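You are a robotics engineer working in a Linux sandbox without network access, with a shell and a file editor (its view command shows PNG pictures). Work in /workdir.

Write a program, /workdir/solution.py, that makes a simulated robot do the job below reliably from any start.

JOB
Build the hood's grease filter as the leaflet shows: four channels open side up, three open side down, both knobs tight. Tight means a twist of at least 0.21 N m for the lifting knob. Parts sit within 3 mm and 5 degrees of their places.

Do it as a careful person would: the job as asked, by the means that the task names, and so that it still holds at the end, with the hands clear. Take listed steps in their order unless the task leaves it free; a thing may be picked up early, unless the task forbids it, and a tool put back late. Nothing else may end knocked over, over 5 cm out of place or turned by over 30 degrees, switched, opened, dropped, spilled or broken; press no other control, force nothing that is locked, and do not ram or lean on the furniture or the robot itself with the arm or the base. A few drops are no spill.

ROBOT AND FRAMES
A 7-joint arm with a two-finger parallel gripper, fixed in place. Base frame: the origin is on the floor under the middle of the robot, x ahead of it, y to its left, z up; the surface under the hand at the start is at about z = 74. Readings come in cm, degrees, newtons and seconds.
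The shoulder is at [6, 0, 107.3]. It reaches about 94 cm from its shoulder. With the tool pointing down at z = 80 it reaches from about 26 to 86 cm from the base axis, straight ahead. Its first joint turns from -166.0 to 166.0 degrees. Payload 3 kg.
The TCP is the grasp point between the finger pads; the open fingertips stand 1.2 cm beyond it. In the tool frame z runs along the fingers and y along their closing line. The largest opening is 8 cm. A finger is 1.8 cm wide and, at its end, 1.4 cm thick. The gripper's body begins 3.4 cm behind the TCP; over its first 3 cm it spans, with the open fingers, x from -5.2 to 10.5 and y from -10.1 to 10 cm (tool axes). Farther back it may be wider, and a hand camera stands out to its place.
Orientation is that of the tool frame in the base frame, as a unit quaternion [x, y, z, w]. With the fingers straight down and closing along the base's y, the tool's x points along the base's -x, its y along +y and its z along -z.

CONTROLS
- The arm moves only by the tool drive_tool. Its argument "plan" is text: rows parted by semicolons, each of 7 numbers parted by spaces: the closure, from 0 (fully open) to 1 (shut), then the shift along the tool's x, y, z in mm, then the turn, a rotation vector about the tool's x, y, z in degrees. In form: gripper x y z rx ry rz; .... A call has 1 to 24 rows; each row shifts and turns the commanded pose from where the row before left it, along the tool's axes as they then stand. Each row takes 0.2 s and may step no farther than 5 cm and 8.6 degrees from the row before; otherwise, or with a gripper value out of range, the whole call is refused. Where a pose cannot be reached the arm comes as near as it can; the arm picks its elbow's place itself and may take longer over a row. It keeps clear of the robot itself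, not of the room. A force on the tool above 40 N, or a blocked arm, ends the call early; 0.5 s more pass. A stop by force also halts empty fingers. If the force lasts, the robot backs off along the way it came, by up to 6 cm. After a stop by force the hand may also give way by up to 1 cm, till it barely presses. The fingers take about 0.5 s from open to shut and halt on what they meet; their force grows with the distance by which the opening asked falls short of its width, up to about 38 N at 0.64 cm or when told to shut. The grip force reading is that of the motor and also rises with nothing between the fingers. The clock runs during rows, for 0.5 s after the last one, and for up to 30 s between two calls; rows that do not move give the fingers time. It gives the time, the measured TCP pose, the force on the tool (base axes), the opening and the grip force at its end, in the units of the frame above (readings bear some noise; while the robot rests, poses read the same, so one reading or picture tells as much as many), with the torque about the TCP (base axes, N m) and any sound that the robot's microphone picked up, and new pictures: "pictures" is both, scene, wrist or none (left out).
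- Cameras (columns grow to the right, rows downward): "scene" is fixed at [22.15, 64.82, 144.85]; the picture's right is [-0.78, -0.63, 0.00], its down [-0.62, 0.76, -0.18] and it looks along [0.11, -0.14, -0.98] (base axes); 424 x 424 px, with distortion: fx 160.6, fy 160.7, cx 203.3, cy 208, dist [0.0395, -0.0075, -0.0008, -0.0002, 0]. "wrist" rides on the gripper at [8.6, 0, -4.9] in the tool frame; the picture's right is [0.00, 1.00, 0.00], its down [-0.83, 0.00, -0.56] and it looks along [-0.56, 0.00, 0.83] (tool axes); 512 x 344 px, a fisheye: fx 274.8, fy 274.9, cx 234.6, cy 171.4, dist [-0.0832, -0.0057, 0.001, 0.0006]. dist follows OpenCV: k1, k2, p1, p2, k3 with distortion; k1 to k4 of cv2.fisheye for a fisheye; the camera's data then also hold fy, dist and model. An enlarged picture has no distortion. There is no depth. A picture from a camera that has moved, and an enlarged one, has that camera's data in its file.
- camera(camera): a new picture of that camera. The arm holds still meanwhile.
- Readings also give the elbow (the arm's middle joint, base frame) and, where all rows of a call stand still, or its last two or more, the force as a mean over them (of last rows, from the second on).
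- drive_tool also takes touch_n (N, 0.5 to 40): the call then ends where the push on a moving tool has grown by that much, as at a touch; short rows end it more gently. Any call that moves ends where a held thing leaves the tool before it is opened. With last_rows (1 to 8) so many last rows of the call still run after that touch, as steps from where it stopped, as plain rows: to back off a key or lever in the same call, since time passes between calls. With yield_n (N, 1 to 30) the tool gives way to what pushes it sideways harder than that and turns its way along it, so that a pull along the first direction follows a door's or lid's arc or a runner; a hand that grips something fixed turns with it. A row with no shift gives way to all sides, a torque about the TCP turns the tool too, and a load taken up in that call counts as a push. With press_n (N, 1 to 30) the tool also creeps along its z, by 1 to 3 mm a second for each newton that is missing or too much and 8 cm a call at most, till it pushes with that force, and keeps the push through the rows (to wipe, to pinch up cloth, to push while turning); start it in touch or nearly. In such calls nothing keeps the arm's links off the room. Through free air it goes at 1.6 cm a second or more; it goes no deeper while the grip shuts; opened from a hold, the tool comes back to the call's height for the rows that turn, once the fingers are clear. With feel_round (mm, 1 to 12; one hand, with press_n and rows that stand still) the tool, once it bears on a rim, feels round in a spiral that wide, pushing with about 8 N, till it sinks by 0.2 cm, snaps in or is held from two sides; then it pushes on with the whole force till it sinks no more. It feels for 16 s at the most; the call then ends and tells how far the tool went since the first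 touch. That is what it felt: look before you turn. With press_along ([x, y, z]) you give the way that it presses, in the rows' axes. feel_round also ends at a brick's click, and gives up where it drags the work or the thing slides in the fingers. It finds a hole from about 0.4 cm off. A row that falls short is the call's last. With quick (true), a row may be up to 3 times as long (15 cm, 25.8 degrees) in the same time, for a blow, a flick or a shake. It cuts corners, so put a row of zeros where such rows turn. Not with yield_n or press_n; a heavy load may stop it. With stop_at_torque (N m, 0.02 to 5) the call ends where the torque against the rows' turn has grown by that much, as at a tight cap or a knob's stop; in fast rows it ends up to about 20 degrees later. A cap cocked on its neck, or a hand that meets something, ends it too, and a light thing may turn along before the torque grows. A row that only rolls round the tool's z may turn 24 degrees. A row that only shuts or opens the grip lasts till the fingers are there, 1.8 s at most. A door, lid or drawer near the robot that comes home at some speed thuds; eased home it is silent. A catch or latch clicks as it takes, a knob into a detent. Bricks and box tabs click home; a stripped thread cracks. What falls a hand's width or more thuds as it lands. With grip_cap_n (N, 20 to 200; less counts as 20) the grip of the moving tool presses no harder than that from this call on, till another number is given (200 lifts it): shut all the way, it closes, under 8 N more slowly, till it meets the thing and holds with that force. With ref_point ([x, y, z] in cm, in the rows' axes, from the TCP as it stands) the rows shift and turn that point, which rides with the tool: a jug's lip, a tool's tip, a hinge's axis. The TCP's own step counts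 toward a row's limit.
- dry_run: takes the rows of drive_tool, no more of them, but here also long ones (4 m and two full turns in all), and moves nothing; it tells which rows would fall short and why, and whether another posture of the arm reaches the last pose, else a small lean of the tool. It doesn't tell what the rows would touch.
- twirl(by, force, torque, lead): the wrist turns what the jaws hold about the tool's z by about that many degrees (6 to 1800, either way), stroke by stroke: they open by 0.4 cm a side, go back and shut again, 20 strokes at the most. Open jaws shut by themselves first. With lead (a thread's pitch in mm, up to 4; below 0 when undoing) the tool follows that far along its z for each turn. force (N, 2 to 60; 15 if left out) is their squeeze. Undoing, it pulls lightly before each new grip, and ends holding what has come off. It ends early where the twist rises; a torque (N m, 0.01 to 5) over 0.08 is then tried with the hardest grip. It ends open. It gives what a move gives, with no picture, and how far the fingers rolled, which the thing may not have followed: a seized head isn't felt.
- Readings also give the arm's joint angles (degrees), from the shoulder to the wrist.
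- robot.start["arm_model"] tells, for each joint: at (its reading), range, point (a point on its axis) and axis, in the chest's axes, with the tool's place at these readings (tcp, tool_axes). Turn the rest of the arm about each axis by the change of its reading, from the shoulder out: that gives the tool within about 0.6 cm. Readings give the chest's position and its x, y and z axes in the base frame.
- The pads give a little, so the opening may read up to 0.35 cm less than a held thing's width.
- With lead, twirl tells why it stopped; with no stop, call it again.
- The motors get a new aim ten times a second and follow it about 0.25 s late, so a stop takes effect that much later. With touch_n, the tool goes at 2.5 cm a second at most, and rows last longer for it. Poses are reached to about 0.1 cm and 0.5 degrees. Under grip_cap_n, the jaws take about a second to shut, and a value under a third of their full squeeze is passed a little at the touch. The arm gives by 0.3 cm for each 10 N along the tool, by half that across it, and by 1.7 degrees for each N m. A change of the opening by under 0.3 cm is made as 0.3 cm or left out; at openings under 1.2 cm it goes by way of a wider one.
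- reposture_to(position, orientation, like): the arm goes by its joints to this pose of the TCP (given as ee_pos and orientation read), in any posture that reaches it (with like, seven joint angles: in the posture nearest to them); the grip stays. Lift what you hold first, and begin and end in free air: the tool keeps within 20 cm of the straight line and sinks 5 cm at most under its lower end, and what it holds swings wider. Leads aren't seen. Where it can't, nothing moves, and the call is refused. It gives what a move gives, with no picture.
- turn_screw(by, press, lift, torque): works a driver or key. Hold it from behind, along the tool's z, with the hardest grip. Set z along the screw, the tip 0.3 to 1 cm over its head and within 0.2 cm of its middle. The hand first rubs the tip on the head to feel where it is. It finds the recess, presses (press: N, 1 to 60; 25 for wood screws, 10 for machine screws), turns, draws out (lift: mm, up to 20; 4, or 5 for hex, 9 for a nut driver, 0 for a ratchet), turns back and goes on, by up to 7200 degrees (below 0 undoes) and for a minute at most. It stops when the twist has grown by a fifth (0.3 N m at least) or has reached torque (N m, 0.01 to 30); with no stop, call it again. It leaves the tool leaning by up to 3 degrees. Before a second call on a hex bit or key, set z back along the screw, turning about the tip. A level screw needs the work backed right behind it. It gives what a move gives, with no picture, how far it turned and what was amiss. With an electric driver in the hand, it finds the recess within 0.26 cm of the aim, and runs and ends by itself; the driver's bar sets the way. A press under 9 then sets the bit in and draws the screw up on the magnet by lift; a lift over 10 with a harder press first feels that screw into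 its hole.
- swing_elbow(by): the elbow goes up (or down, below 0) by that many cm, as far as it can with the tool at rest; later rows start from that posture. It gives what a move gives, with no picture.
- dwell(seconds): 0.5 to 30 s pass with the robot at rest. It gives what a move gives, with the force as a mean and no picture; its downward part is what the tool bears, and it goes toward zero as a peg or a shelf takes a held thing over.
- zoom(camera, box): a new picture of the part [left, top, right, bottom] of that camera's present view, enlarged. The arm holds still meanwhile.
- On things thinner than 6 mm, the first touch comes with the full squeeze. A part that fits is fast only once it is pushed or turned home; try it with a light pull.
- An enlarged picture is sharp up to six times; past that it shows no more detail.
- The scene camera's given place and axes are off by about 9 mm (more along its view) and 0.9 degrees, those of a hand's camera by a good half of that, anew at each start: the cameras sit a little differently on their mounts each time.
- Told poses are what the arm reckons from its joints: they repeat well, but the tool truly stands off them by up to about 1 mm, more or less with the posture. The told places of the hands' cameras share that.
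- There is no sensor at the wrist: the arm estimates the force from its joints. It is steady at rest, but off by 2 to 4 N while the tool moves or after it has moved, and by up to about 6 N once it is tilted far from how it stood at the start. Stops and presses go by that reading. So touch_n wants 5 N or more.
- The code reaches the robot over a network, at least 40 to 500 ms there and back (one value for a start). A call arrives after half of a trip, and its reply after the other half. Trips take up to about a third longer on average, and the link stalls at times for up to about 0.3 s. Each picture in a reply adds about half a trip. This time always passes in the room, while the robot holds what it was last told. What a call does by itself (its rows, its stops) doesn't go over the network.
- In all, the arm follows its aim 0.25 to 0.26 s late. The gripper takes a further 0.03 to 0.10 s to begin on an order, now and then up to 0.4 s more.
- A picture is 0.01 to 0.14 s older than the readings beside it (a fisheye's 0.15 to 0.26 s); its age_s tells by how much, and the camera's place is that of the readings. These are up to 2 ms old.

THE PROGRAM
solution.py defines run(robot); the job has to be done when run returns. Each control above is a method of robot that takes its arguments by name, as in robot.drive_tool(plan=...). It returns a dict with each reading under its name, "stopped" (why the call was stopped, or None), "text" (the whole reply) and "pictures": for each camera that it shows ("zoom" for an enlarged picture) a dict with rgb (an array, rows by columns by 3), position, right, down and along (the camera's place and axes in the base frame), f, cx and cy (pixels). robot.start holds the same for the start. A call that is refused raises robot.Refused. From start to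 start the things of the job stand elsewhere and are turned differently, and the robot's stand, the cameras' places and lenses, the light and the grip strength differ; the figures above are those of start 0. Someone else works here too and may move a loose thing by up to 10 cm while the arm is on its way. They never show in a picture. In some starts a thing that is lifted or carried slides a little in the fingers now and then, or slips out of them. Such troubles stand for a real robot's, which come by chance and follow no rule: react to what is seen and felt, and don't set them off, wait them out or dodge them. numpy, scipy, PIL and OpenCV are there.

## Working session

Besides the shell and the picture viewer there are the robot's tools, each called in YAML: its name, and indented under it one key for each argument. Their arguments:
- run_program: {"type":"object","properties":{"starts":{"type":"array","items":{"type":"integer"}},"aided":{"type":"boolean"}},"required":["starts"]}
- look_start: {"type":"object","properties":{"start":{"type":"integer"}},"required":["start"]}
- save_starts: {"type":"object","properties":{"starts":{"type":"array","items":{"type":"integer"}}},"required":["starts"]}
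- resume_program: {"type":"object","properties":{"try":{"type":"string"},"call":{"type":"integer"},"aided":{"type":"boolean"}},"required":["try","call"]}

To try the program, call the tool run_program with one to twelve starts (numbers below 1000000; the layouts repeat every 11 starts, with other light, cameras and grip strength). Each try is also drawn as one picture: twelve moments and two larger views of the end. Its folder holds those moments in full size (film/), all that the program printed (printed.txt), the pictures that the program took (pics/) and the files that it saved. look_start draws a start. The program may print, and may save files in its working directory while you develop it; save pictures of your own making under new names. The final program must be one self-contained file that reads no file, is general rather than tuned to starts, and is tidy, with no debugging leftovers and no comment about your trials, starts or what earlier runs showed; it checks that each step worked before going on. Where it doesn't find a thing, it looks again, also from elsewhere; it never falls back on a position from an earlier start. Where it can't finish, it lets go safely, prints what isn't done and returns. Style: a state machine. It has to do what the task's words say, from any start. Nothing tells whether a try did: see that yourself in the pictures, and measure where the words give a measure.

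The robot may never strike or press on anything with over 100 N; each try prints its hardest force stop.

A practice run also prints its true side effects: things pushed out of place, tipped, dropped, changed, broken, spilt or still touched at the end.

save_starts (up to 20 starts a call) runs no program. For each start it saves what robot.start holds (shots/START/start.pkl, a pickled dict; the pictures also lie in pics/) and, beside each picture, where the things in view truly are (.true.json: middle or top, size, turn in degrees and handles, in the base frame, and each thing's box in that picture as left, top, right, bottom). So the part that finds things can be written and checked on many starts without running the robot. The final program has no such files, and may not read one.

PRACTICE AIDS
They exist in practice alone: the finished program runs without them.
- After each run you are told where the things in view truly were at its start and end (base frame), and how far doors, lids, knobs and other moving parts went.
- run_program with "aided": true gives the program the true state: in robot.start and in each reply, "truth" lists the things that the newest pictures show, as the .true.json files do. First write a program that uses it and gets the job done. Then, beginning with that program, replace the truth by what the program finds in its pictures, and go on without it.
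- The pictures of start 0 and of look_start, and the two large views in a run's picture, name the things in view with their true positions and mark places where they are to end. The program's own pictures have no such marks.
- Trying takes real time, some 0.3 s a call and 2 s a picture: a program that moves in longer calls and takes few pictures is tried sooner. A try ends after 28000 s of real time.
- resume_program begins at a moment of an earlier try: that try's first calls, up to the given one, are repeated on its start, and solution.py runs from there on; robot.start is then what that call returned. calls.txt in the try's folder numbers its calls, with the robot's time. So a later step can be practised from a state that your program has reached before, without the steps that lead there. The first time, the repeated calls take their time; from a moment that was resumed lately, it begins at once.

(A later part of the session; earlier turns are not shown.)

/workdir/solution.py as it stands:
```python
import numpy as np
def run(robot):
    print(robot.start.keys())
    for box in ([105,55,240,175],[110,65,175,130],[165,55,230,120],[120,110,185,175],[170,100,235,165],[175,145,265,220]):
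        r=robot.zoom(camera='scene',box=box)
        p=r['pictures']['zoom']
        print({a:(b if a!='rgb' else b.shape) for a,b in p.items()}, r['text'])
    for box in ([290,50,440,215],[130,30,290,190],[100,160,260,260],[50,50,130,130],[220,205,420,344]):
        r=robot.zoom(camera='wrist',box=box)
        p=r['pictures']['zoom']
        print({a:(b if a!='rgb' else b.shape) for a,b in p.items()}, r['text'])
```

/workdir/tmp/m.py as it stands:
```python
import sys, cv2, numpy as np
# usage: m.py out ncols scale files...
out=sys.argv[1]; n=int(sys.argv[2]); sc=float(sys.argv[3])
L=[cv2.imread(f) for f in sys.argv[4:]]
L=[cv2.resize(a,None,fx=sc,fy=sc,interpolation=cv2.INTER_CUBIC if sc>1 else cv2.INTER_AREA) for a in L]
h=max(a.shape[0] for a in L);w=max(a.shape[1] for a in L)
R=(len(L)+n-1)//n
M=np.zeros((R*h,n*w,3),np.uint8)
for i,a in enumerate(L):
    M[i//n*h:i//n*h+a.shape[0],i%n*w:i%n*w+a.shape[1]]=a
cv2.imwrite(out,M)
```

View /workdir/tmp/a.png

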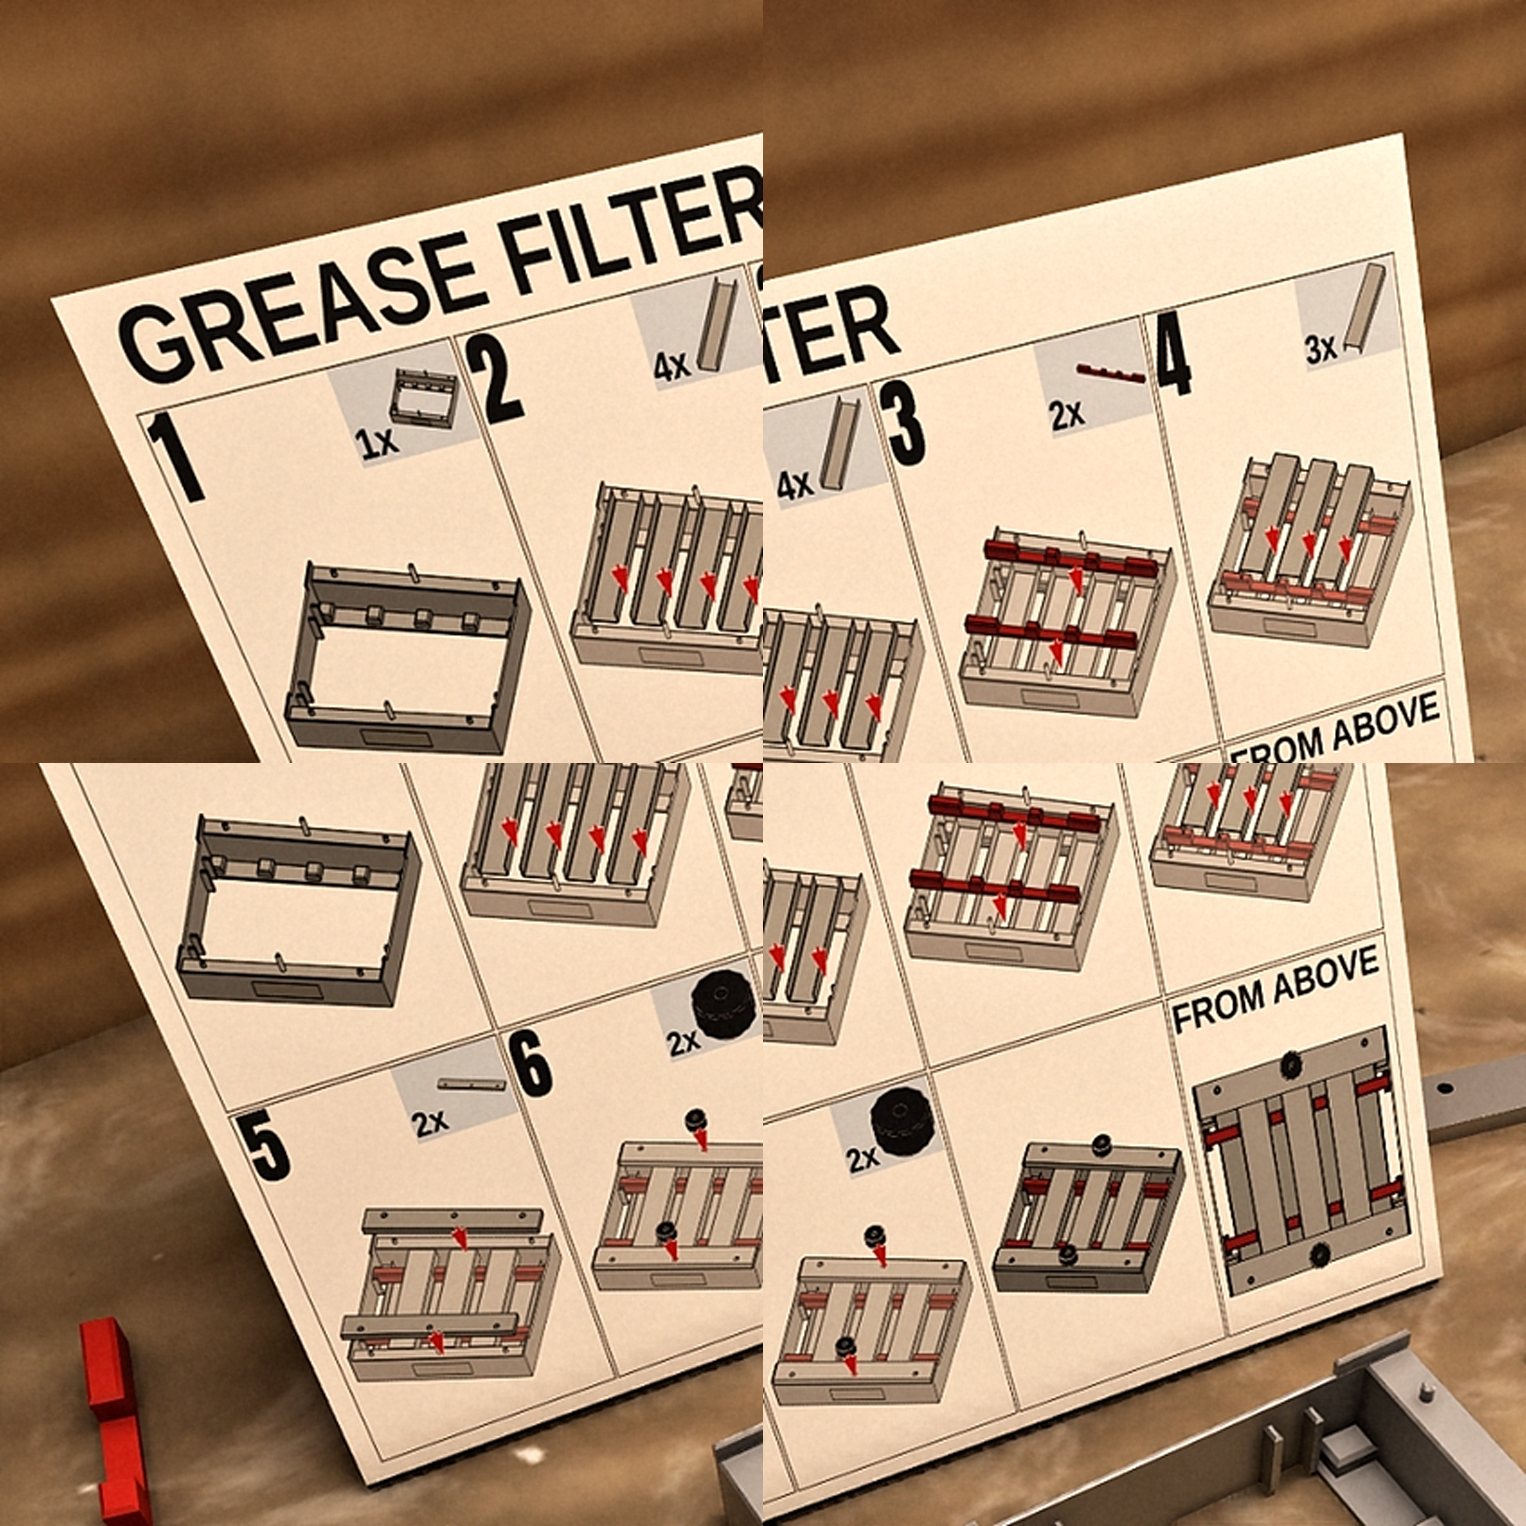

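View /workdir/tmp/b.png

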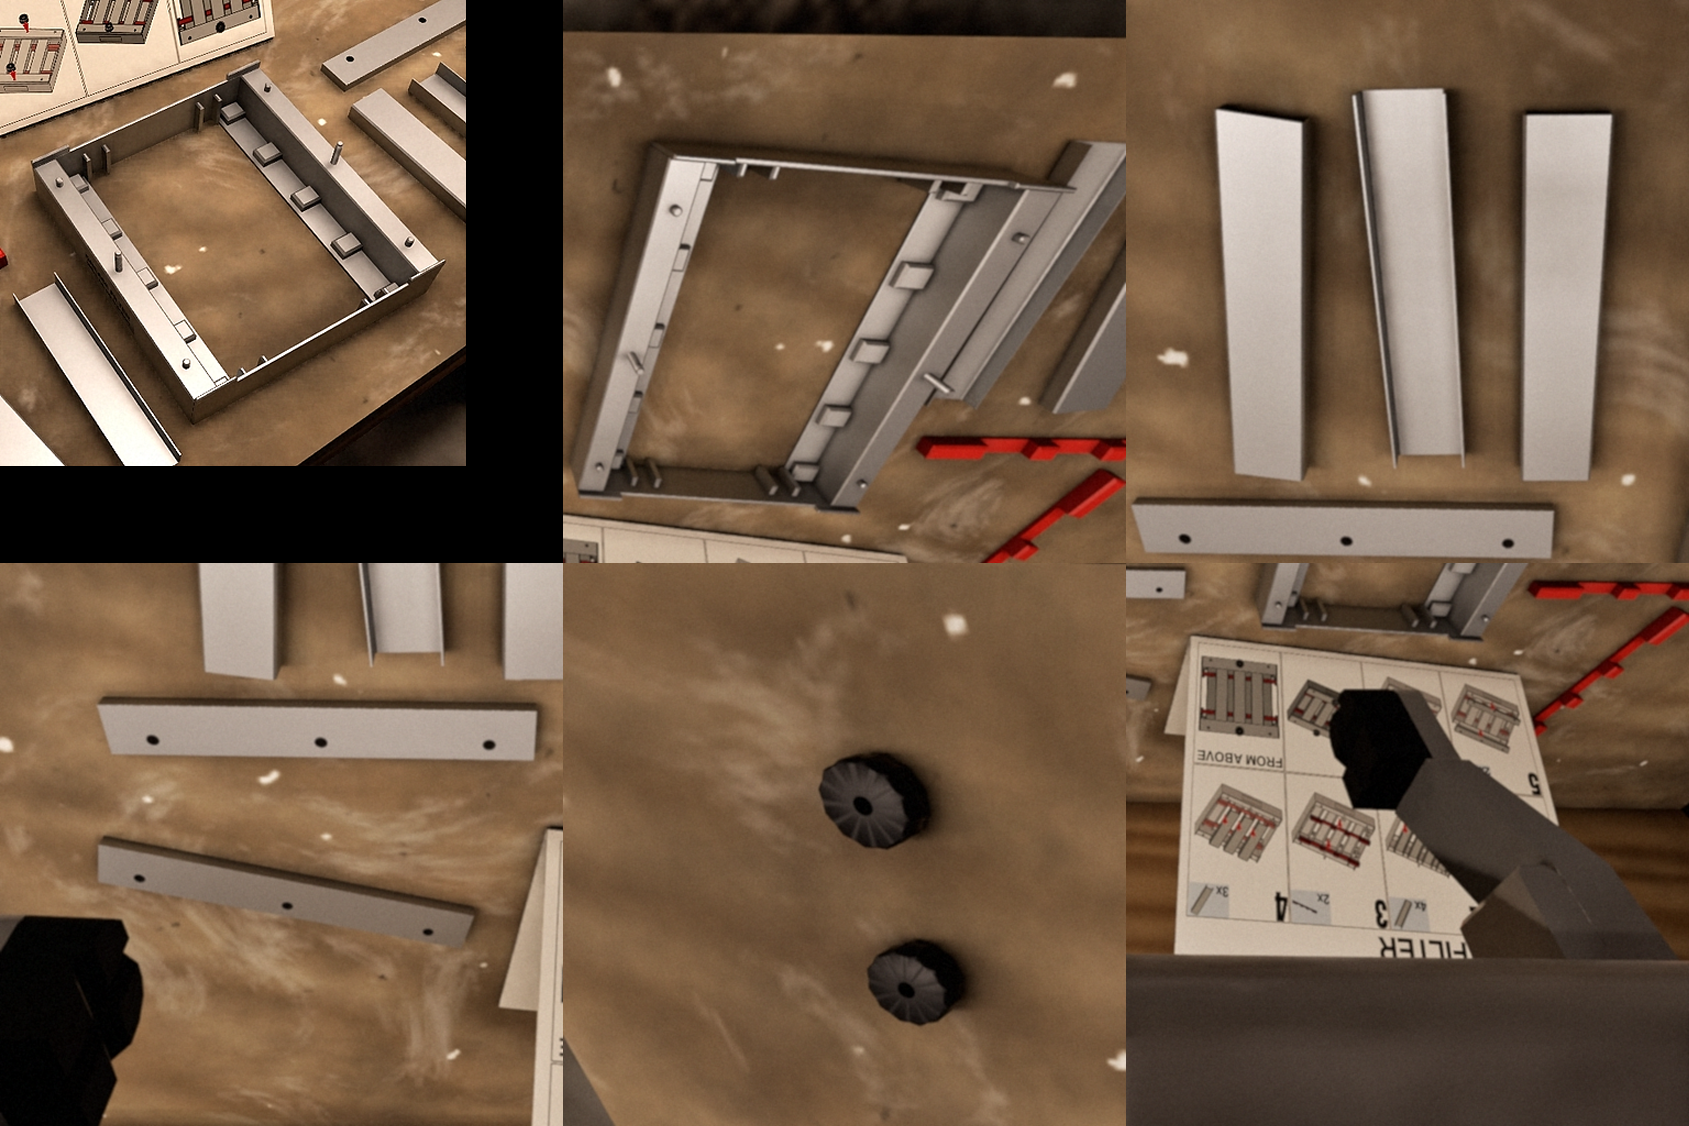

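View /workdir/runs/003_start9/film.png

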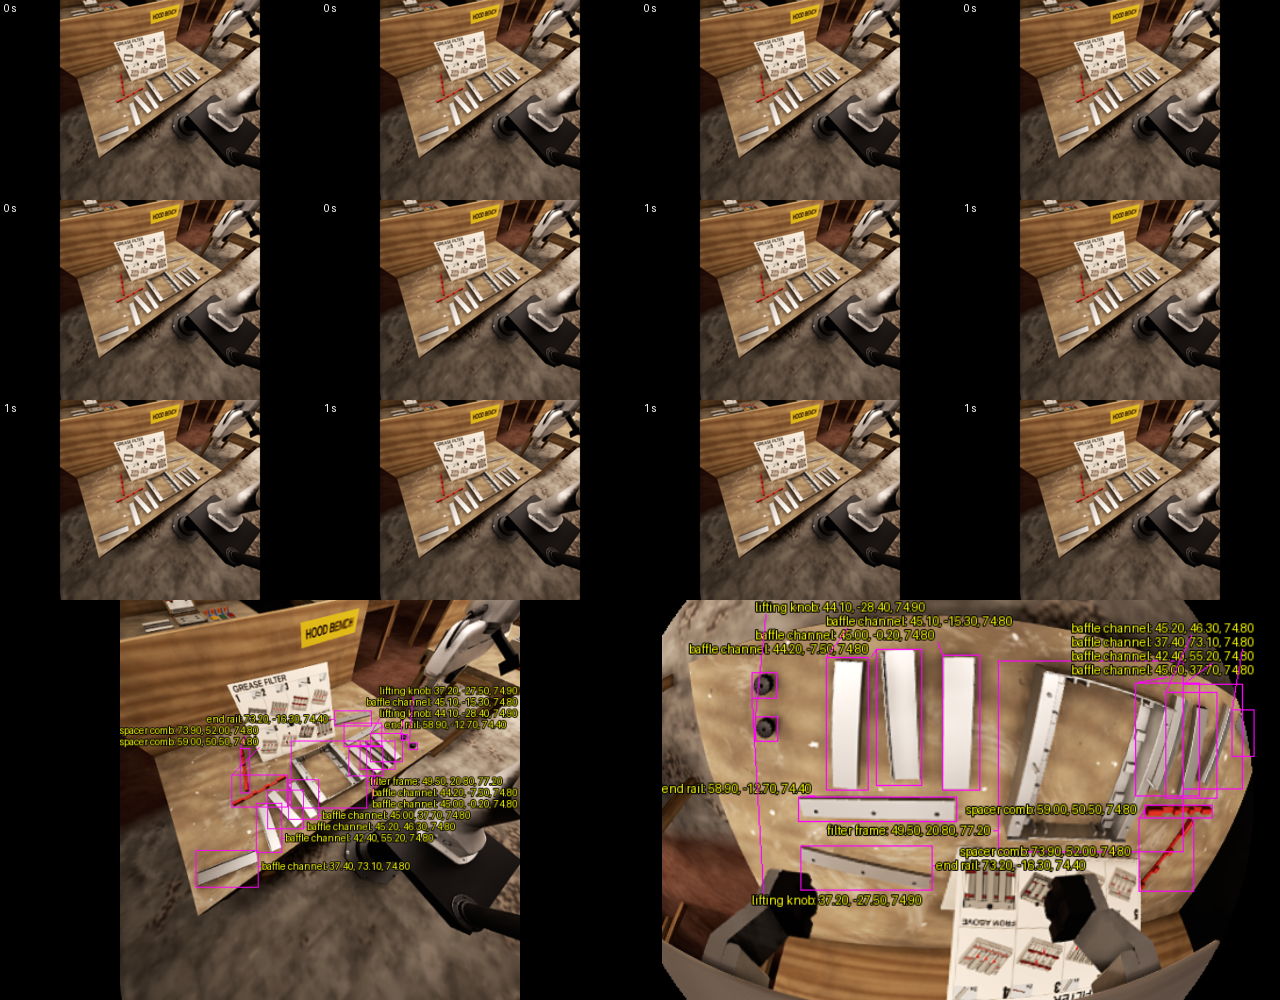

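```bash
cd /workdir; python3 - <<'E'
import json,numpy as np
for s in (0,1,2,6,9):
    T=json.load(open(f'shots/{s}/pics/000_scene.true.json'))['things']
    F=T[0]; a=np.radians(F['yaw']); R=np.array([[np.cos(a),-np.sin(a)],[np.sin(a),np.cos(a)]])
    print(s,F)
    for t in T[1:]:
        print('   ',t['name'],t['centre'],np.round(R.T@(np.array(t['centre'][:2])-F['centre'][:2]),1),round((t['yaw']-F['yaw']+180)%360-180),t['tilt'],t['size'], 'r=%.1f'%np.hypot(t['centre'][0]-6,t['centre'][1]))
E
cat runs/003_start9/calls.txt
```

```text
0 {'name': 'filter frame', 'centre': [34.3, 46.3, 77.2], 'size': [26.2, 23.8, 6.5], 'yaw': -140.0, 'tilt': 0, 'foot_top_z': [74.0, 80.5], 'box': [182, 161, 244, 216]}
    baffle channel [14.5, 54.8, 74.8] [  9.7 -19.2] 114 0 [4.0, 19.1, 1.6] r=55.5
    baffle channel [46.3, 21.9, 74.8] [ 6.5 26.4] 96 0 [4.0, 19.1, 1.6] r=45.9
    baffle channel [2.5, 65.2, 74.8] [ 12.2 -34.9] 98 0 [4.0, 19.1, 1.6] r=65.3
    baffle channel [-2.7, 79.5, 74.8] [  7.  -49.2] 164 0 [4.0, 19.1, 1.6] r=80.0
    baffle channel [41.6, 26.0, 74.8] [ 7.5 20.2] -82 180 [4.0, 19.1, 1.6] r=44.1
    baffle channel [8.8, 61.2, 74.8] [ 10.  -27.8] -85 180 [4.0, 19.1, 1.6] r=61.3
    baffle channel [52.3, 14.7, 74.8] [ 6.5 35.8] -79 180 [4.0, 19.1, 1.6] r=48.6
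    spacer comb [18.3, 76.2, 74.8] [ -7.  -33.2] 91 0 [25.4, 1.4, 1.7] r=77.2
    end rail [60.3, 30.4, 74.4] [-9.7 28.9] 94 0 [25.4, 3.6, 0.9] r=62.2
    spacer comb [30.3, 82.6, 74.8] [-20.3 -30.4] -72 0 [25.4, 1.4, 1.7] r=86.1
    end rail [65.9, 35.5, 74.4] [-17.3  28.6] 93 0 [25.4, 3.6, 0.9] r=69.6
    lifting knob [71.3, 10.6, 74.9] [-5.4 51.1] -163 0 [3.0, 3.0, 1.8] r=66.2
    lifting knob [64.6, 15.7, 74.9] [-3.5 42.9] -8 0 [3.0, 3.0, 1.8] r=60.7
1 {'name': 'filter frame', 'centre': [40.3, 46.5, 77.2], 'size': [26.2, 23.8, 6.5], 'yaw': -46.0, 'tilt': 0, 'foot_top_z': [74.0, 80.5], 'box': [159, 167, 211, 217]}
    baffle channel [20.6, 54.5, 74.8] [-19.4  -8.6] -5 0 [4.0, 19.1, 1.6] r=56.4
    baffle channel [52.4, 22.3, 74.8] [25.8 -8.1] 0 0 [4.0, 19.1, 1.6] r=51.5
    baffle channel [11.3, 65.0, 74.8] [-33.5  -8. ] -1 0 [4.0, 19.1, 1.6] r=65.2
    baffle channel [1.3, 76.8, 74.8] [-48.9  -7. ] -89 0 [4.0, 19.1, 1.6] r=76.9
    baffle channel [48.8, 28.3, 74.8] [19.  -6.5] -179 180 [4.0, 19.1, 1.6] r=51.3
    baffle channel [15.9, 61.2, 74.8] [-27.5  -7.3] -179 180 [4.0, 19.1, 1.6] r=62.0
    baffle channel [58.7, 15.7, 74.8] [34.9 -8.2] 176 180 [4.0, 19.1, 1.6] r=55.0
    spacer comb [22.7, 72.4, 74.8] [-30.9   5.3] -1 0 [25.4, 1.4, 1.7] r=74.3
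    end rail [66.7, 31.9, 74.4] [28.8  8.8] -8 0 [25.4, 3.6, 0.9] r=68.6
    spacer comb [36.0, 74.2, 74.8] [-22.9  16.1] -9 0 [25.4, 1.4, 1.7] r=80.0
    end rail [75.2, 33.5, 74.4] [33.6 16.1] -179 0 [25.4, 3.6, 0.9] r=76.9
    lifting knob [59.2, 6.6, 74.9] [ 41.8 -14.1] -164 0 [3.0, 3.0, 1.8] r=53.6
    lifting knob [81.9, 41.2, 74.9] [32.7 26.2] 122 0 [3.0, 3.0, 1.8] r=86.4
2 {'name': 'filter frame', 'centre': [46.7, 19.4, 77.2], 'size': [26.2, 23.8, 6.5], 'yaw': 7.0, 'tilt': 0, 'foot_top_z': [74.0, 80.5], 'box': [119, 186, 194, 247]}
    baffle channel [45.9, 37.7, 74.8] [ 1.4 18.3] -90 0 [4.0, 19.1, 1.6] r=54.9
    baffle channel [45.5, -5.5, 74.8] [ -4.2 -24.6] 86 0 [4.0, 19.1, 1.6] r=39.9
    baffle channel [41.4, 55.3, 74.8] [-0.9 36.3] -91 0 [4.0, 19.1, 1.6] r=65.7
    baffle channel [52.3, 71.3, 74.8] [11.9 50.8] -7 0 [4.0, 19.1, 1.6] r=85.0
    baffle channel [44.4, 1.5, 74.8] [ -4.5 -17.5] 80 180 [4.0, 19.1, 1.6] r=38.4
    baffle channel [44.2, 46.6, 74.8] [ 0.8 27.3] 90 180 [4.0, 19.1, 1.6] r=60.3
    baffle channel [43.8, -16.6, 74.8] [ -7.3 -35.4] 85 180 [4.0, 19.1, 1.6] r=41.3
    spacer comb [60.4, 51.7, 74.8] [17.5 30.4] -102 0 [25.4, 1.4, 1.7] r=75.0
    end rail [60.1, -9.2, 74.4] [  9.8 -30. ] -99 0 [25.4, 3.6, 0.9] r=54.9
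    spacer comb [67.8, 55.2, 74.8] [25.3 33. ] 80 0 [25.4, 1.4, 1.7] r=82.9
    end rail [72.4, -6.8, 74.4] [ 22.3 -29.1] -77 0 [25.4, 3.6, 0.9] r=66.7
    lifting knob [42.0, -27.7, 74.9] [-10.4 -46.2] -70 0 [3.0, 3.0, 1.8] r=45.4
    lifting knob [52.0, -24.0, 74.9] [ -0.  -43.7] 114 0 [3.0, 3.0, 1.8] r=51.9
6 {'name': 'filter frame', 'centre': [48.3, 9.0, 77.2], 'size': [26.2, 23.8, 6.5], 'yaw': 175.0, 'tilt': 0, 'foot_top_z': [74.0, 80.5], 'box': [187, 181, 246, 226]}
    baffle channel [44.9, 27.5, 74.8] [  5.  -18.1] 105 0 [4.0, 19.1, 1.6] r=47.6
    baffle channel [43.1, -17.4, 74.8] [ 2.9 26.8] 101 0 [4.0, 19.1, 1.6] r=41.0
    baffle channel [51.6, 63.1, 74.8] [  1.4 -54.2] 99 0 [4.0, 19.1, 1.6] r=77.9
    baffle channel [42.6, 49.8, 74.8] [  9.2 -40.1] -104 0 [4.0, 19.1, 1.6] r=61.8
    baffle channel [41.2, -9.2, 74.8] [ 5.5 18.7] -85 180 [4.0, 19.1, 1.6] r=36.4
    baffle channel [45.7, 36.4, 74.8] [  5.  -27.1] -88 180 [4.0, 19.1, 1.6] r=53.9
    baffle channel [42.2, -24.9, 74.8] [ 3.1 34.3] -86 180 [4.0, 19.1, 1.6] r=43.9
    spacer comb [58.5, 42.5, 74.8] [ -7.2 -34.3] 95 0 [25.4, 1.4, 1.7] r=67.5
    end rail [60.2, -19.0, 74.4] [-14.3  26.9] 102 0 [25.4, 3.6, 0.9] r=57.4
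    spacer comb [64.7, 38.6, 74.8] [-13.8 -30.9] 98 0 [25.4, 1.4, 1.7] r=70.3
    end rail [79.2, -23.7, 74.4] [-33.6  29.9] 57 0 [25.4, 3.6, 0.9] r=76.9
    lifting knob [36.1, -38.2, 74.9] [ 8.  48.1] -46 0 [3.0, 3.0, 1.8] r=48.6
    lifting knob [42.6, -31.7, 74.9] [ 2.1 41. ] 128 0 [3.0, 3.0, 1.8] r=48.4
9 {'name': 'filter frame', 'centre': [49.5, 20.8, 77.2], 'size': [26.2, 23.8, 6.5], 'yaw': 176.0, 'tilt': 0, 'foot_top_z': [74.0, 80.5], 'box': [181, 149, 261, 220]}
    baffle channel [45.0, 37.7, 74.8] [  5.7 -16.5] 92 0 [4.0, 19.1, 1.6] r=54.2
    baffle channel [44.2, -7.5, 74.8] [ 3.3 28.6] 96 0 [4.0, 19.1, 1.6] r=38.9
    baffle channel [42.4, 55.2, 74.8] [  9.5 -33.8] 84 0 [4.0, 19.1, 1.6] r=66.1
    baffle channel [37.4, 73.1, 74.8] [ 15.7 -51.3] -10 0 [4.0, 19.1, 1.6] r=79.6
    baffle channel [45.0, -0.2, 74.8] [ 3.  21.3] -85 180 [4.0, 19.1, 1.6] r=39.0
    baffle channel [45.2, 46.3, 74.8] [  6.1 -25.1] -78 180 [4.0, 19.1, 1.6] r=60.7
    baffle channel [45.1, -15.3, 74.8] [ 1.9 36.3] -94 180 [4.0, 19.1, 1.6] r=42.0
    spacer comb [59.0, 50.5, 74.8] [ -7.4 -30.3] 94 0 [25.4, 1.4, 1.7] r=73.2
    end rail [58.9, -12.7, 74.4] [-11.7  32.8] 94 0 [25.4, 3.6, 0.9] r=54.4
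    spacer comb [73.9, 52.0, 74.8] [-22.2 -32.8] -13 0 [25.4, 1.4, 1.7] r=85.5
    end rail [73.2, -16.3, 74.4] [-26.2  35.4] 79 0 [25.4, 3.6, 0.9] r=69.1
    lifting knob [44.1, -28.4, 74.9] [ 2.  49.5] 3 0 [3.0, 3.0, 1.8] r=47.5
    lifting knob [37.2, -27.5, 74.9] [ 8.9 49. ] -75 0 [3.0, 3.0, 1.8] r=41.6
1 0.1 s zoom
2 0.2 s zoom
3 0.3 s zoom
4 0.5 s zoom
5 0.6 s zoom
6 0.6 s zoom
7 0.8 s zoom
8 0.9 s zoom
9 1.0 s zoom
10 1.1 s zoom
11 1.2 s zoom
```

```bash
cd /workdir; mkdir -p dev; cat > dev/base.py <<'E'
import numpy as np, cv2, pickle, time
from scipy.spatial.transform import Rotation as Rot

def down(yaw):
    c, s = np.cos(np.radians(yaw)), np.sin(np.radians(yaw))
    return np.array([[c, s, 0], [s, -c, 0], [0, 0, -1.0]])

class Arm:
    def __init__(s, robot):
        s.r = robot; s.take(robot.start); s.grip = 0.0
    def take(s, rep):
        s.rep = rep
        s.p = np.array(rep['ee_pos'], float); s.R = Rot.from_quat(rep['orientation']).as_matrix()
        s.q = np.array(rep['joint angles'])
    def go(s, p, R, grip=None, step=4.5, ang=8.0, **kw):
        if grip is not None: s.grip = grip
        p = np.array(p, float)
        rv = Rot.from_matrix(s.R.T @ R).as_rotvec()
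        n = int(max(1, np.ceil(np.linalg.norm(p - s.p) / step), np.ceil(np.degrees(np.linalg.norm(rv)) / ang)))
        rows = []; Rc = s.R.copy(); d = (p - s.p) / n
        for i in range(n):
            rows.append([s.grip, *(Rc.T @ d * 10), *np.degrees(rv / n)])
            Rc = Rc @ Rot.from_rotvec(rv / n).as_matrix()
        for i in range(0, n, 24):
            rep = s.r.drive_tool(plan='; '.join(' '.join('%.3f' % v for v in r) for r in rows[i:i + 24]), **kw)
            s.take(rep)
            if rep['stopped']: break
        print('go', p.round(2), '->', s.p, 'ang err %.2f' % np.degrees(np.linalg.norm(Rot.from_matrix(s.R.T @ R).as_rotvec())), s.q, rep['wrist_force'], rep['finger_gap'], rep['stopped'])
        return rep
E
cat > dev/cam.py <<'E'
import numpy as np, cv2, json
def load(path):
    d=json.load(open(path+'.json')); d={k:(np.array(v) if isinstance(v,list) else v) for k,v in d.items()}
    d['rgb']=cv2.imread(path+'.png')[...,::-1].copy(); return d
def rays(p,uv):
    uv=np.array(uv,float).reshape(-1,1,2)
    K=np.array([[p['f'],0,p['cx']],[0,p.get('fy',p['f']),p['cy']],[0,0,1]])
    m=p.get('model')
    if m=='fisheye': n=cv2.fisheye.undistortPoints(uv,K,np.array(p['dist'],float))
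    elif m=='radial': n=cv2.undistortPoints(uv,K,np.array(p['dist'],float))
    else: n=cv2.undistortPoints(uv,K,None)
    n=n.reshape(-1,2); d=n[:,:1]*p['right']+n[:,1:]*p['down']+p['along']
    return d/np.linalg.norm(d,axis=1)[:,None]
def onplane(p,uv,z):
    d=rays(p,uv); return p['position']+d*((z-p['position'][2])/d[:,2])[:,None]
def tri(obs):
    A=np.zeros((3,3));b=np.zeros(3)
    for p,uv in obs:
        d=rays(p,uv)[0]; M=np.eye(3)-np.outer(d,d); A+=M; b+=M@p['position']
    return np.linalg.solve(A,b)
E
python3 - <<'E'
import sys; sys.path.insert(0,'dev')
from cam import *
P=lambda n:load('runs/003_start9/pics/'+n)
z2,z3,z4,z5,w=P('002_zoom'),P('003_zoom'),P('004_zoom'),P('005_zoom'),P('011_zoom')
BL=onplane(z4,[(370/1.8,(1488-763)/1.8)],74)[0]; BR=onplane(z5,[((1445-763)/1.8,(1285-763)/1.8)],74)[0]
print(BL,BR)
print('BR',tri([(z5,((1441-763)/1.8,(1278-763)/1.8)),(w,((1192-1126)/1.1,(636-563)/1.1))]))
# top corners: in vertical plane perpendicular to the bottom edge
e=(BR-BL)/np.linalg.norm(BR-BL)
for p,uv,B in((z2,(51/1.8,297/1.8),BL),(z3,((1403-763)/1.8,132/1.8),BR)):
    d=rays(p,[uv])[0]; t=((B-p['position'])@e)/(d@e); print(p['position']+t*d)
s=P('000_scene')
print(onplane(s,[(38,160),(82,333),(345,147),(255,88)],74))
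E
```

```text
[74.54061792 44.08099609 74.        ] [68.53251907  2.57187024 74.        ]
BR [69.02553291  1.47460139 71.9020678 ]
[ 87.92941264  42.14308002 101.1479031 ]
[ 83.4515381    0.41246699 100.39022771]
[[111.02480312  86.05060566  74.        ]
 [ 31.30224354  85.94337426  74.        ]
 [ 33.17730408 -45.14286272  74.        ]
 [100.98700665 -46.13867075  74.        ]]
```

```bash
cd /workdir; cat > dev/ex1.py <<'E'
def view(a, robot, target, yaw, h, zooms=(), ahead=None):
    R = down(yaw); target = np.array(target, float)
    cz = h + 4.9
    off = (cz - target[2]) * np.tan(np.radians(22)) if ahead is None else ahead
    cam = np.array([*(target[:2] + R[:2, 0] * off), cz])
    p = cam - R @ np.array([8.6, 0, -4.9])
    if a.p[2] < 95: a.go([a.p[0], a.p[1], 95], a.R)
    # turn in steps so that joint 7 keeps in range
    a.go([p[0], p[1], max(95, p[2])], R)
    rep = a.go(p, R, pictures='wrist')
    pic = rep['pictures']['wrist']
    for size in zooms:
        d = target - pic['position']; x = np.array([d @ pic['right'], d @ pic['down'], d @ pic['along']])
        uv = cv2.fisheye.distortPoints((x[:2] / x[2]).reshape(1, 1, 2), np.array([[pic['f'], 0, pic['cx']], [0, pic['fy'], pic['cy']], [0, 0, 1]]), np.array(pic['dist'], float)).ravel()
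        box = [int(max(0, uv[0] - size / 2)), int(max(0, uv[1] - size / 2)), int(min(511, uv[0] + size / 2)), int(min(343, uv[1] + size / 2))]
        r = robot.zoom(camera='wrist', box=box)
        print('zoom', box, r['pictures']['zoom']['f'], r['text'])

def run(robot):
    a = Arm(robot)
    F = np.array([49.5, 20.8, 76]); ya = np.radians(-4)
    ex = np.array([np.cos(ya), np.sin(ya), 0]); ey = np.array([-np.sin(ya), np.cos(ya), 0])
    view(a, robot, F, 176, 100, (300,))
    print(a.rep['text'])
    view(a, robot, F + 9 * ex + 8 * ey, 176, 88, (200,))
    view(a, robot, F + 9 * ex - 8 * ey, 176, 88, (200,))
    view(a, robot, F + 9 * ey, 176, 88, (200,))
    view(a, robot, F, 266, 100, (300,))
    view(a, robot, F + 9 * ey - 8 * ex, 266, 88, (200,))
    view(a, robot, F + 9 * ey, 266, 88, (200,))
    view(a, robot, F + 9 * ey + 7 * ex, 266, 88, (200,))
    view(a, robot, F, 176, 100, ())
    view(a, robot, F, 96, 100, (300,))
    view(a, robot, F - 9 * ey - 8 * ex, 96, 88, (200,))
    view(a, robot, F - 9 * ey, 96, 88, (200,))
    view(a, robot, [59, 50.5, 75], 180, 92, (300,))
    view(a, robot, [59, 56.5, 75], 180, 86, (250,), ahead=15)
    view(a, robot, [59, 44.5, 75], 180, 86, (250,), ahead=15)
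    view(a, robot, [59, 40.5, 75], 270, 86, (150,), ahead=10)
    view(a, robot, [58.9, -12.7, 75], 180, 92, (330,))
    view(a, robot, [58.9, -20, 75], 180, 84, (200,), ahead=12)
    view(a, robot, [58.9, -22, 75], 100, 84, (200,), ahead=12)
    view(a, robot, [44.1, -28.4, 75], 180, 82, (120,), ahead=3)
    view(a, robot, [44.1, -28.4, 75], 180, 80, (120,), ahead=15)
    view(a, robot, [36, -4, 75], 180, 82, (200,), ahead=10)
    view(a, robot, [44.2, -7.5, 75], 180, 92, (280,))
E
cat dev/base.py dev/ex1.py > solution.py
```

```text
(no output)
```

run_program:
  starts: [9]
  aided: true

```text
start 9: the program ran to its end; ended at 92 s after 86 calls; force stops 0; side effects: none; picture: runs/004_start9/film.png
truly, at the start (base frame, cm): filter frame middle [49.5, 20.8, 77.2], turned 176.0 degrees; baffle channel middle [45.0, 37.7, 74.8], turned -92.0 degrees; baffle channel middle [44.2, -7.5, 74.8], turned -88.0 degrees; baffle channel middle [42.4, 55.2, 74.8], turned -100.0 degrees; baffle channel middle [37.4, 73.1, 74.8], turned 166.0 degrees; baffle channel middle [45.0, -0.2, 74.8], turned 91.0 degrees; baffle channel middle [45.2, 46.3, 74.8], turned 98.0 degrees; baffle channel middle [45.1, -15.3, 74.8], turned 82.0 degrees; spacer comb middle [59.0, 50.5, 74.8], turned -90.0 degrees; end rail middle [58.9, -12.7, 74.4], turned -90.0 degrees; spacer comb middle [73.9, 52.0, 74.8], turned 163.0 degrees; end rail middle [73.2, -16.3, 74.4], turned -105.0 degrees; lifting knob middle [44.1, -28.4, 74.9], turned 179.0 degrees; lifting knob middle [37.2, -27.5, 74.9], turned 101.0 degrees
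truly, at the end (base frame, cm): filter frame middle [49.5, 20.8, 77.2], turned 176.0 degrees; baffle channel middle [45.0, 37.7, 74.8], turned -92.0 degrees; baffle channel middle [44.2, -7.5, 74.8], turned -88.0 degrees; baffle channel middle [42.4, 55.2, 74.8], turned -100.0 degrees; baffle channel middle [37.4, 73.1, 74.8], turned 166.0 degrees; baffle channel middle [45.0, -0.2, 74.8], turned 91.0 degrees; baffle channel middle [45.2, 46.3, 74.8], turned 98.0 degrees; baffle channel middle [45.1, -15.3, 74.8], turned 82.0 degrees; spacer comb middle [59.0, 50.5, 74.8], turned -90.0 degrees; end rail middle [58.9, -12.7, 74.4], turned -90.0 degrees; spacer comb middle [73.9, 52.0, 74.8], turned 163.0 degrees; end rail middle [73.2, -16.3, 74.4], turned -105.0 degrees; lifting knob middle [44.1, -28.4, 74.9], turned 179.0 degrees; lifting knob middle [37.2, -27.5, 74.9], turned 101.0 degrees
8.4  29.6 -15.9] [-0.5, 0.3, 1.0] 8.01 None
zoom [135, 104, 335, 304] 589.0 2.14 times; it has an f, cx and cy of its own
go [ 55.51 -19.96  95.  ] -> [ 55.51 -20.    95.02] ang err 0.16 [-35.6   7.1  13.7 129.2  -2.4  43.9 -20.3] [0.0, 0.8, -0.1] 8.01 None
go [ 58.31 -18.65  95.  ] -> [ 58.28 -18.63  95.05] ang err 0.23 [-26.7  10.2   7.2 124.6  -2.1  45.3  62. ] [-1.3, 0.3, 0.0] 8.01 None
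go [ 58.31 -18.65  84.  ] -> [ 58.33 -18.67  84.  ] ang err 0.26 [-28.3  23.    8.3 126.   -5.7  31.4  64.3] [-0.2, 0.7, 0.9] 8.01 None
zoom [134, 103, 334, 303] 590.4 2.15 times; it has an f, cx and cy of its own
go [ 58.33 -18.67  95.  ] -> [ 58.32 -18.66  94.99] ang err 0.11 [-28.8  10.3   9.2 124.7  -1.9  45.1  61.6] [-0.3, 1.0, -0.4] 8.01 None
go [ 49.7 -28.4  95. ] -> [ 49.69 -28.43  95.15] ang err 0.49 [-40.4   5.    7.4 131.6  -1.1  43.4 -32.8] [0.2, 2.3, 1.2] 8.01 None
go [ 49.7 -28.4  82. ] -> [ 49.77 -28.37  81.96] ang err 0.47 [-41.8  21.8   8.1 132.4  -6.6  26.4 -28.1] [-0.9, 1.2, 0.8] 8.01 None
zoom [175, 16, 295, 136] 936.8 3.41 times; it has an f, cx and cy of its own
go [ 49.77 -28.37  95.  ] -> [ 49.7  -28.25  94.96] ang err 0.23 [-42.9   5.1  10.  131.8  -0.9  43.3 -32. ] [-0.8, 1.2, 0.8] 8.01 None
go [ 37.7 -28.4  95. ] -> [ 37.65 -28.46  95.  ] ang err 0.28 [-46.3  -9.9   4.4 150.    1.   39.6 -42.6] [0.2, 0.6, 0.5] 8.01 None
go [ 37.7 -28.4  80. ] -> [ 37.72 -28.44  80.01] ang err 0.38 [-44.9  14.8   2.4 150.5  -3.8  14.6 -38.8] [-0.8, 1.5, 2.1] 8.01 None
zoom [177, 218, 297, 338] 890.2 3.24 times; it has an f, cx and cy of its own
go [ 37.72 -28.44  95.  ] -> [ 37.7  -28.4   95.01] ang err 0.16 [-44.8  -9.8   3.  149.8   0.5  39.9 -42.2] [-0.6, 0.8, 0.0] 8.01 None
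go [34.6 -4.  95. ] -> [34.52 -4.06 95.  ] ang err 0.32 [-25.3 -39.5  21.9 172.7  18.9  46.3 -21.1] [-0.3, -0.3, 0.3] 8.01 None
go [34.6 -4.  82. ] -> [34.65 -3.91 82.08] ang err 0.51 [-56.1  -6.   57.6 173.7  30.   11.  -28.3] [-0.2, 1.0, 1.9] 8.01 None
zoom [133, 99, 333, 299] 594.7 2.16 times; it has an f, cx and cy of its own
go [34.65 -3.91 95.  ] -> [34.64 -3.89 95.03] ang err 0.26 [-41.  -45.1  40.8 171.   36.4  52.4 -34.3] [-1.5, 1.7, -1.5] 8.01 None
go [43.95 -7.5  95.  ] -> [43.96 -7.64 95.01] ang err 0.20 [-57.4 -23.6  48.9 155.4  26.   43.7 -30.3] [-0.5, 1.2, 0.0] 8.01 None
go [43.95 -7.5  92.  ] -> [43.97 -7.41 92.01] ang err 0.16 [-59.4 -18.   52.2 156.9  23.9  37.  -28.1] [-1.7, 0.6, 1.8] 8.01 None
zoom [94, 0, 374, 253] 348.2 1.27 times; it has an f, cx and cy of its own
```

```bash
cd /workdir; head -30 runs/004_start9/printed.txt | cut -c1-1500; ls runs/004_start9/pics/*.png | xargs -n1 basename | tr '\n' ' '; Z=($(ls runs/004_start9/pics/*zoom.png)); python3 tmp/m.py tmp/a.png 3 1.0 ${Z[@]:0:6};  python3 tmp/m.py tmp/b.png 3 1.0 ${Z[@]:6:6}; python3 tmp/m.py tmp/c.png 4 0.9 ${Z[@]:12:12}
```

```text
go [ 46.43  21.01 100.  ] -> [ 46.38  21.01 100.01] ang err 0.28 [ 15.8 -10.5  11.6 141.5   2.8  49.   29.3] [-0.9, 0.2, 0.7] 8.01 None
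go [ 46.43  21.01 100.  ] -> [46.47 20.98 99.96] ang err 0.19 [ 15.8 -10.3  11.6 141.5   2.7  48.9  29.2] [-1.5, 0.2, 0.4] 8.01 None
zoom [85, 0, 385, 263] 315.0 1.15 times; it has an f, cx and cy of its own
time_s: 2.9
ee_pos: [46.47, 20.98, 99.96]
orientation: [0.034, 0.999, -0.001, -0.001]
wrist_force: [-1.5, 0.2, 0.4]
moment: [-0.02, -0.15, 0.02]
finger_gap: 8.01
grasp_force: 0.1
joint angles: [15.8, -10.3, 11.6, 141.5, 2.7, 48.9, 29.2]
elbow: [7.7, 2.2, 139.78]
joints allow a turn about the tool's z of: [90.0, -240.0]
chest position: [0.0, 0.01, 107.31]
chest axes: [[1.0, 0.0, 0.0], [0.0, 1.0, 0.0], [0.0, 0.0, 1.0]]
go [60.8  28.03 95.  ] -> [60.85 28.02 95.07] ang err 0.33 [ 16.4  19.8  11.4 111.   -4.9  49.9  34.5] [-1.5, -0.2, 0.6] 8.01 None
go [60.8  28.03 88.  ] -> [60.88 28.1  88.05] ang err 0.48 [ 17.2  26.3  10.3 112.8  -6.8  41.1  35.8] [-0.9, -0.3, 0.5] 8.01 None
zoom [133, 11, 333, 211] 552.0 2.01 times; it has an f, cx and cy of its own
go [60.88 28.1  95.  ] -> [60.83 28.06 94.97] ang err 0.11 [ 16.6  19.6  11.2 111.5  -4.8  49.1  34.5] [0.2, 0.3, 0.1] 8.01 None
go [59.69 12.07 95.  ] -> [59.73 12.05 94.95] ang err 0.34 [  6.    9.5   6.6 125.8  -1.3  44.6  17.3] [-1.0, 1.0, -0.4] 8.01 None
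go [59.69 12.07 88.  ] -> [59.73 12.   88.06] ang err 0.15 [  6.6  17.1   6.  127.3  -3.1  35.7  18.7] [-1.6, 1.3, 1.3] 8.01 None
zoom [136, 12, 336, 212] 553.6 2.01 times; it has an f, cx and cy of its own
go [59.73 12.   95.  ] -> [59.71 12.04 94.94] ang err 0.34 [  6.3   9.5   6.5 125.8  -2.   44.7  18. ] [-0.1, 0.3, 0.0] 8.01 None
go [51.9  29.65 95.  ] -> [51.93 29.74 95.09] ang err 0.21 [ 18.3   9.1  14.7 126.5  -3.3  44.6  39.3] [-0.5, 0.2, -1.0] 8.01 None
go [51.9  29.65 88.  ] -> [51.83 29.6  87.97] ang err 0.29 [ 19.1  17.   13.5 128.1  -6.4  35.6  41.4] [-0.7, 1.1, 0.6] 8.01 None
zoom [136, 14, 336, 214] 556.7 2.03 times; it has an f, cx and cy of its own
go [51.83 29.6  95.  ] -> [51.82 29.63 95.  ] ang err 0.11 [ 18.2   9.   14.8 126.7  -3.   44.7  39. ] [-0.2, 0.1, -0.4] 8.01 None
go [ 49.29  17.73 100.  ] -> [ 49.36  17.7  100.07] ang err 0.54 [ 12.4  -8.4   9.7 139.3   2.   49.  -65.7] [-0.2, 1.9, -0.4] 8.01 None
go [ 49.29  17.73 100.  ] -> [49.25 17.8  99.98] ang err 0.52 [ 12.4  -8.5  10.  139.6   1.5  48.5 -64.5] [-0.5, 1.4, 1.3] 8.01 None
zoom [85, 0, 385, 264] 315.0 1.15 times; it has an f, cx and cy of its own
000_scene.png 000_wrist.png 002_wrist.png 003_zoom.png 005_wrist.png 007_zoom.png 010_wrist.png 011_zoom.png 015_wrist.png 016_zoom.png 020_wrist.png 021_zoom.png 023_wrist.png 024_zoom.png 028_wrist.png 029_zoom.png 032_wrist.png 033_zoom.png 037_wrist.png 040_wrist.png 041_zoom.png 043_wrist.png 044_zoom.png 048_wrist.png 049_zoom.png 052_wrist.png 054_zoom.png 057_wrist.png 058_zoom.png 062_wrist.png 063_zoom.png 067_wrist.png 068_zoom.png 072_wrist.png 073_zoom.png 076_wrist.png 077_zoom.png 081_wrist.png 082_zoom.png 086_wrist.png 087_zoom.png 091_wrist.png 092_zoom.png 096_wrist.png 097_zoom.png 100_wrist.png 102_zoom.png 
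```

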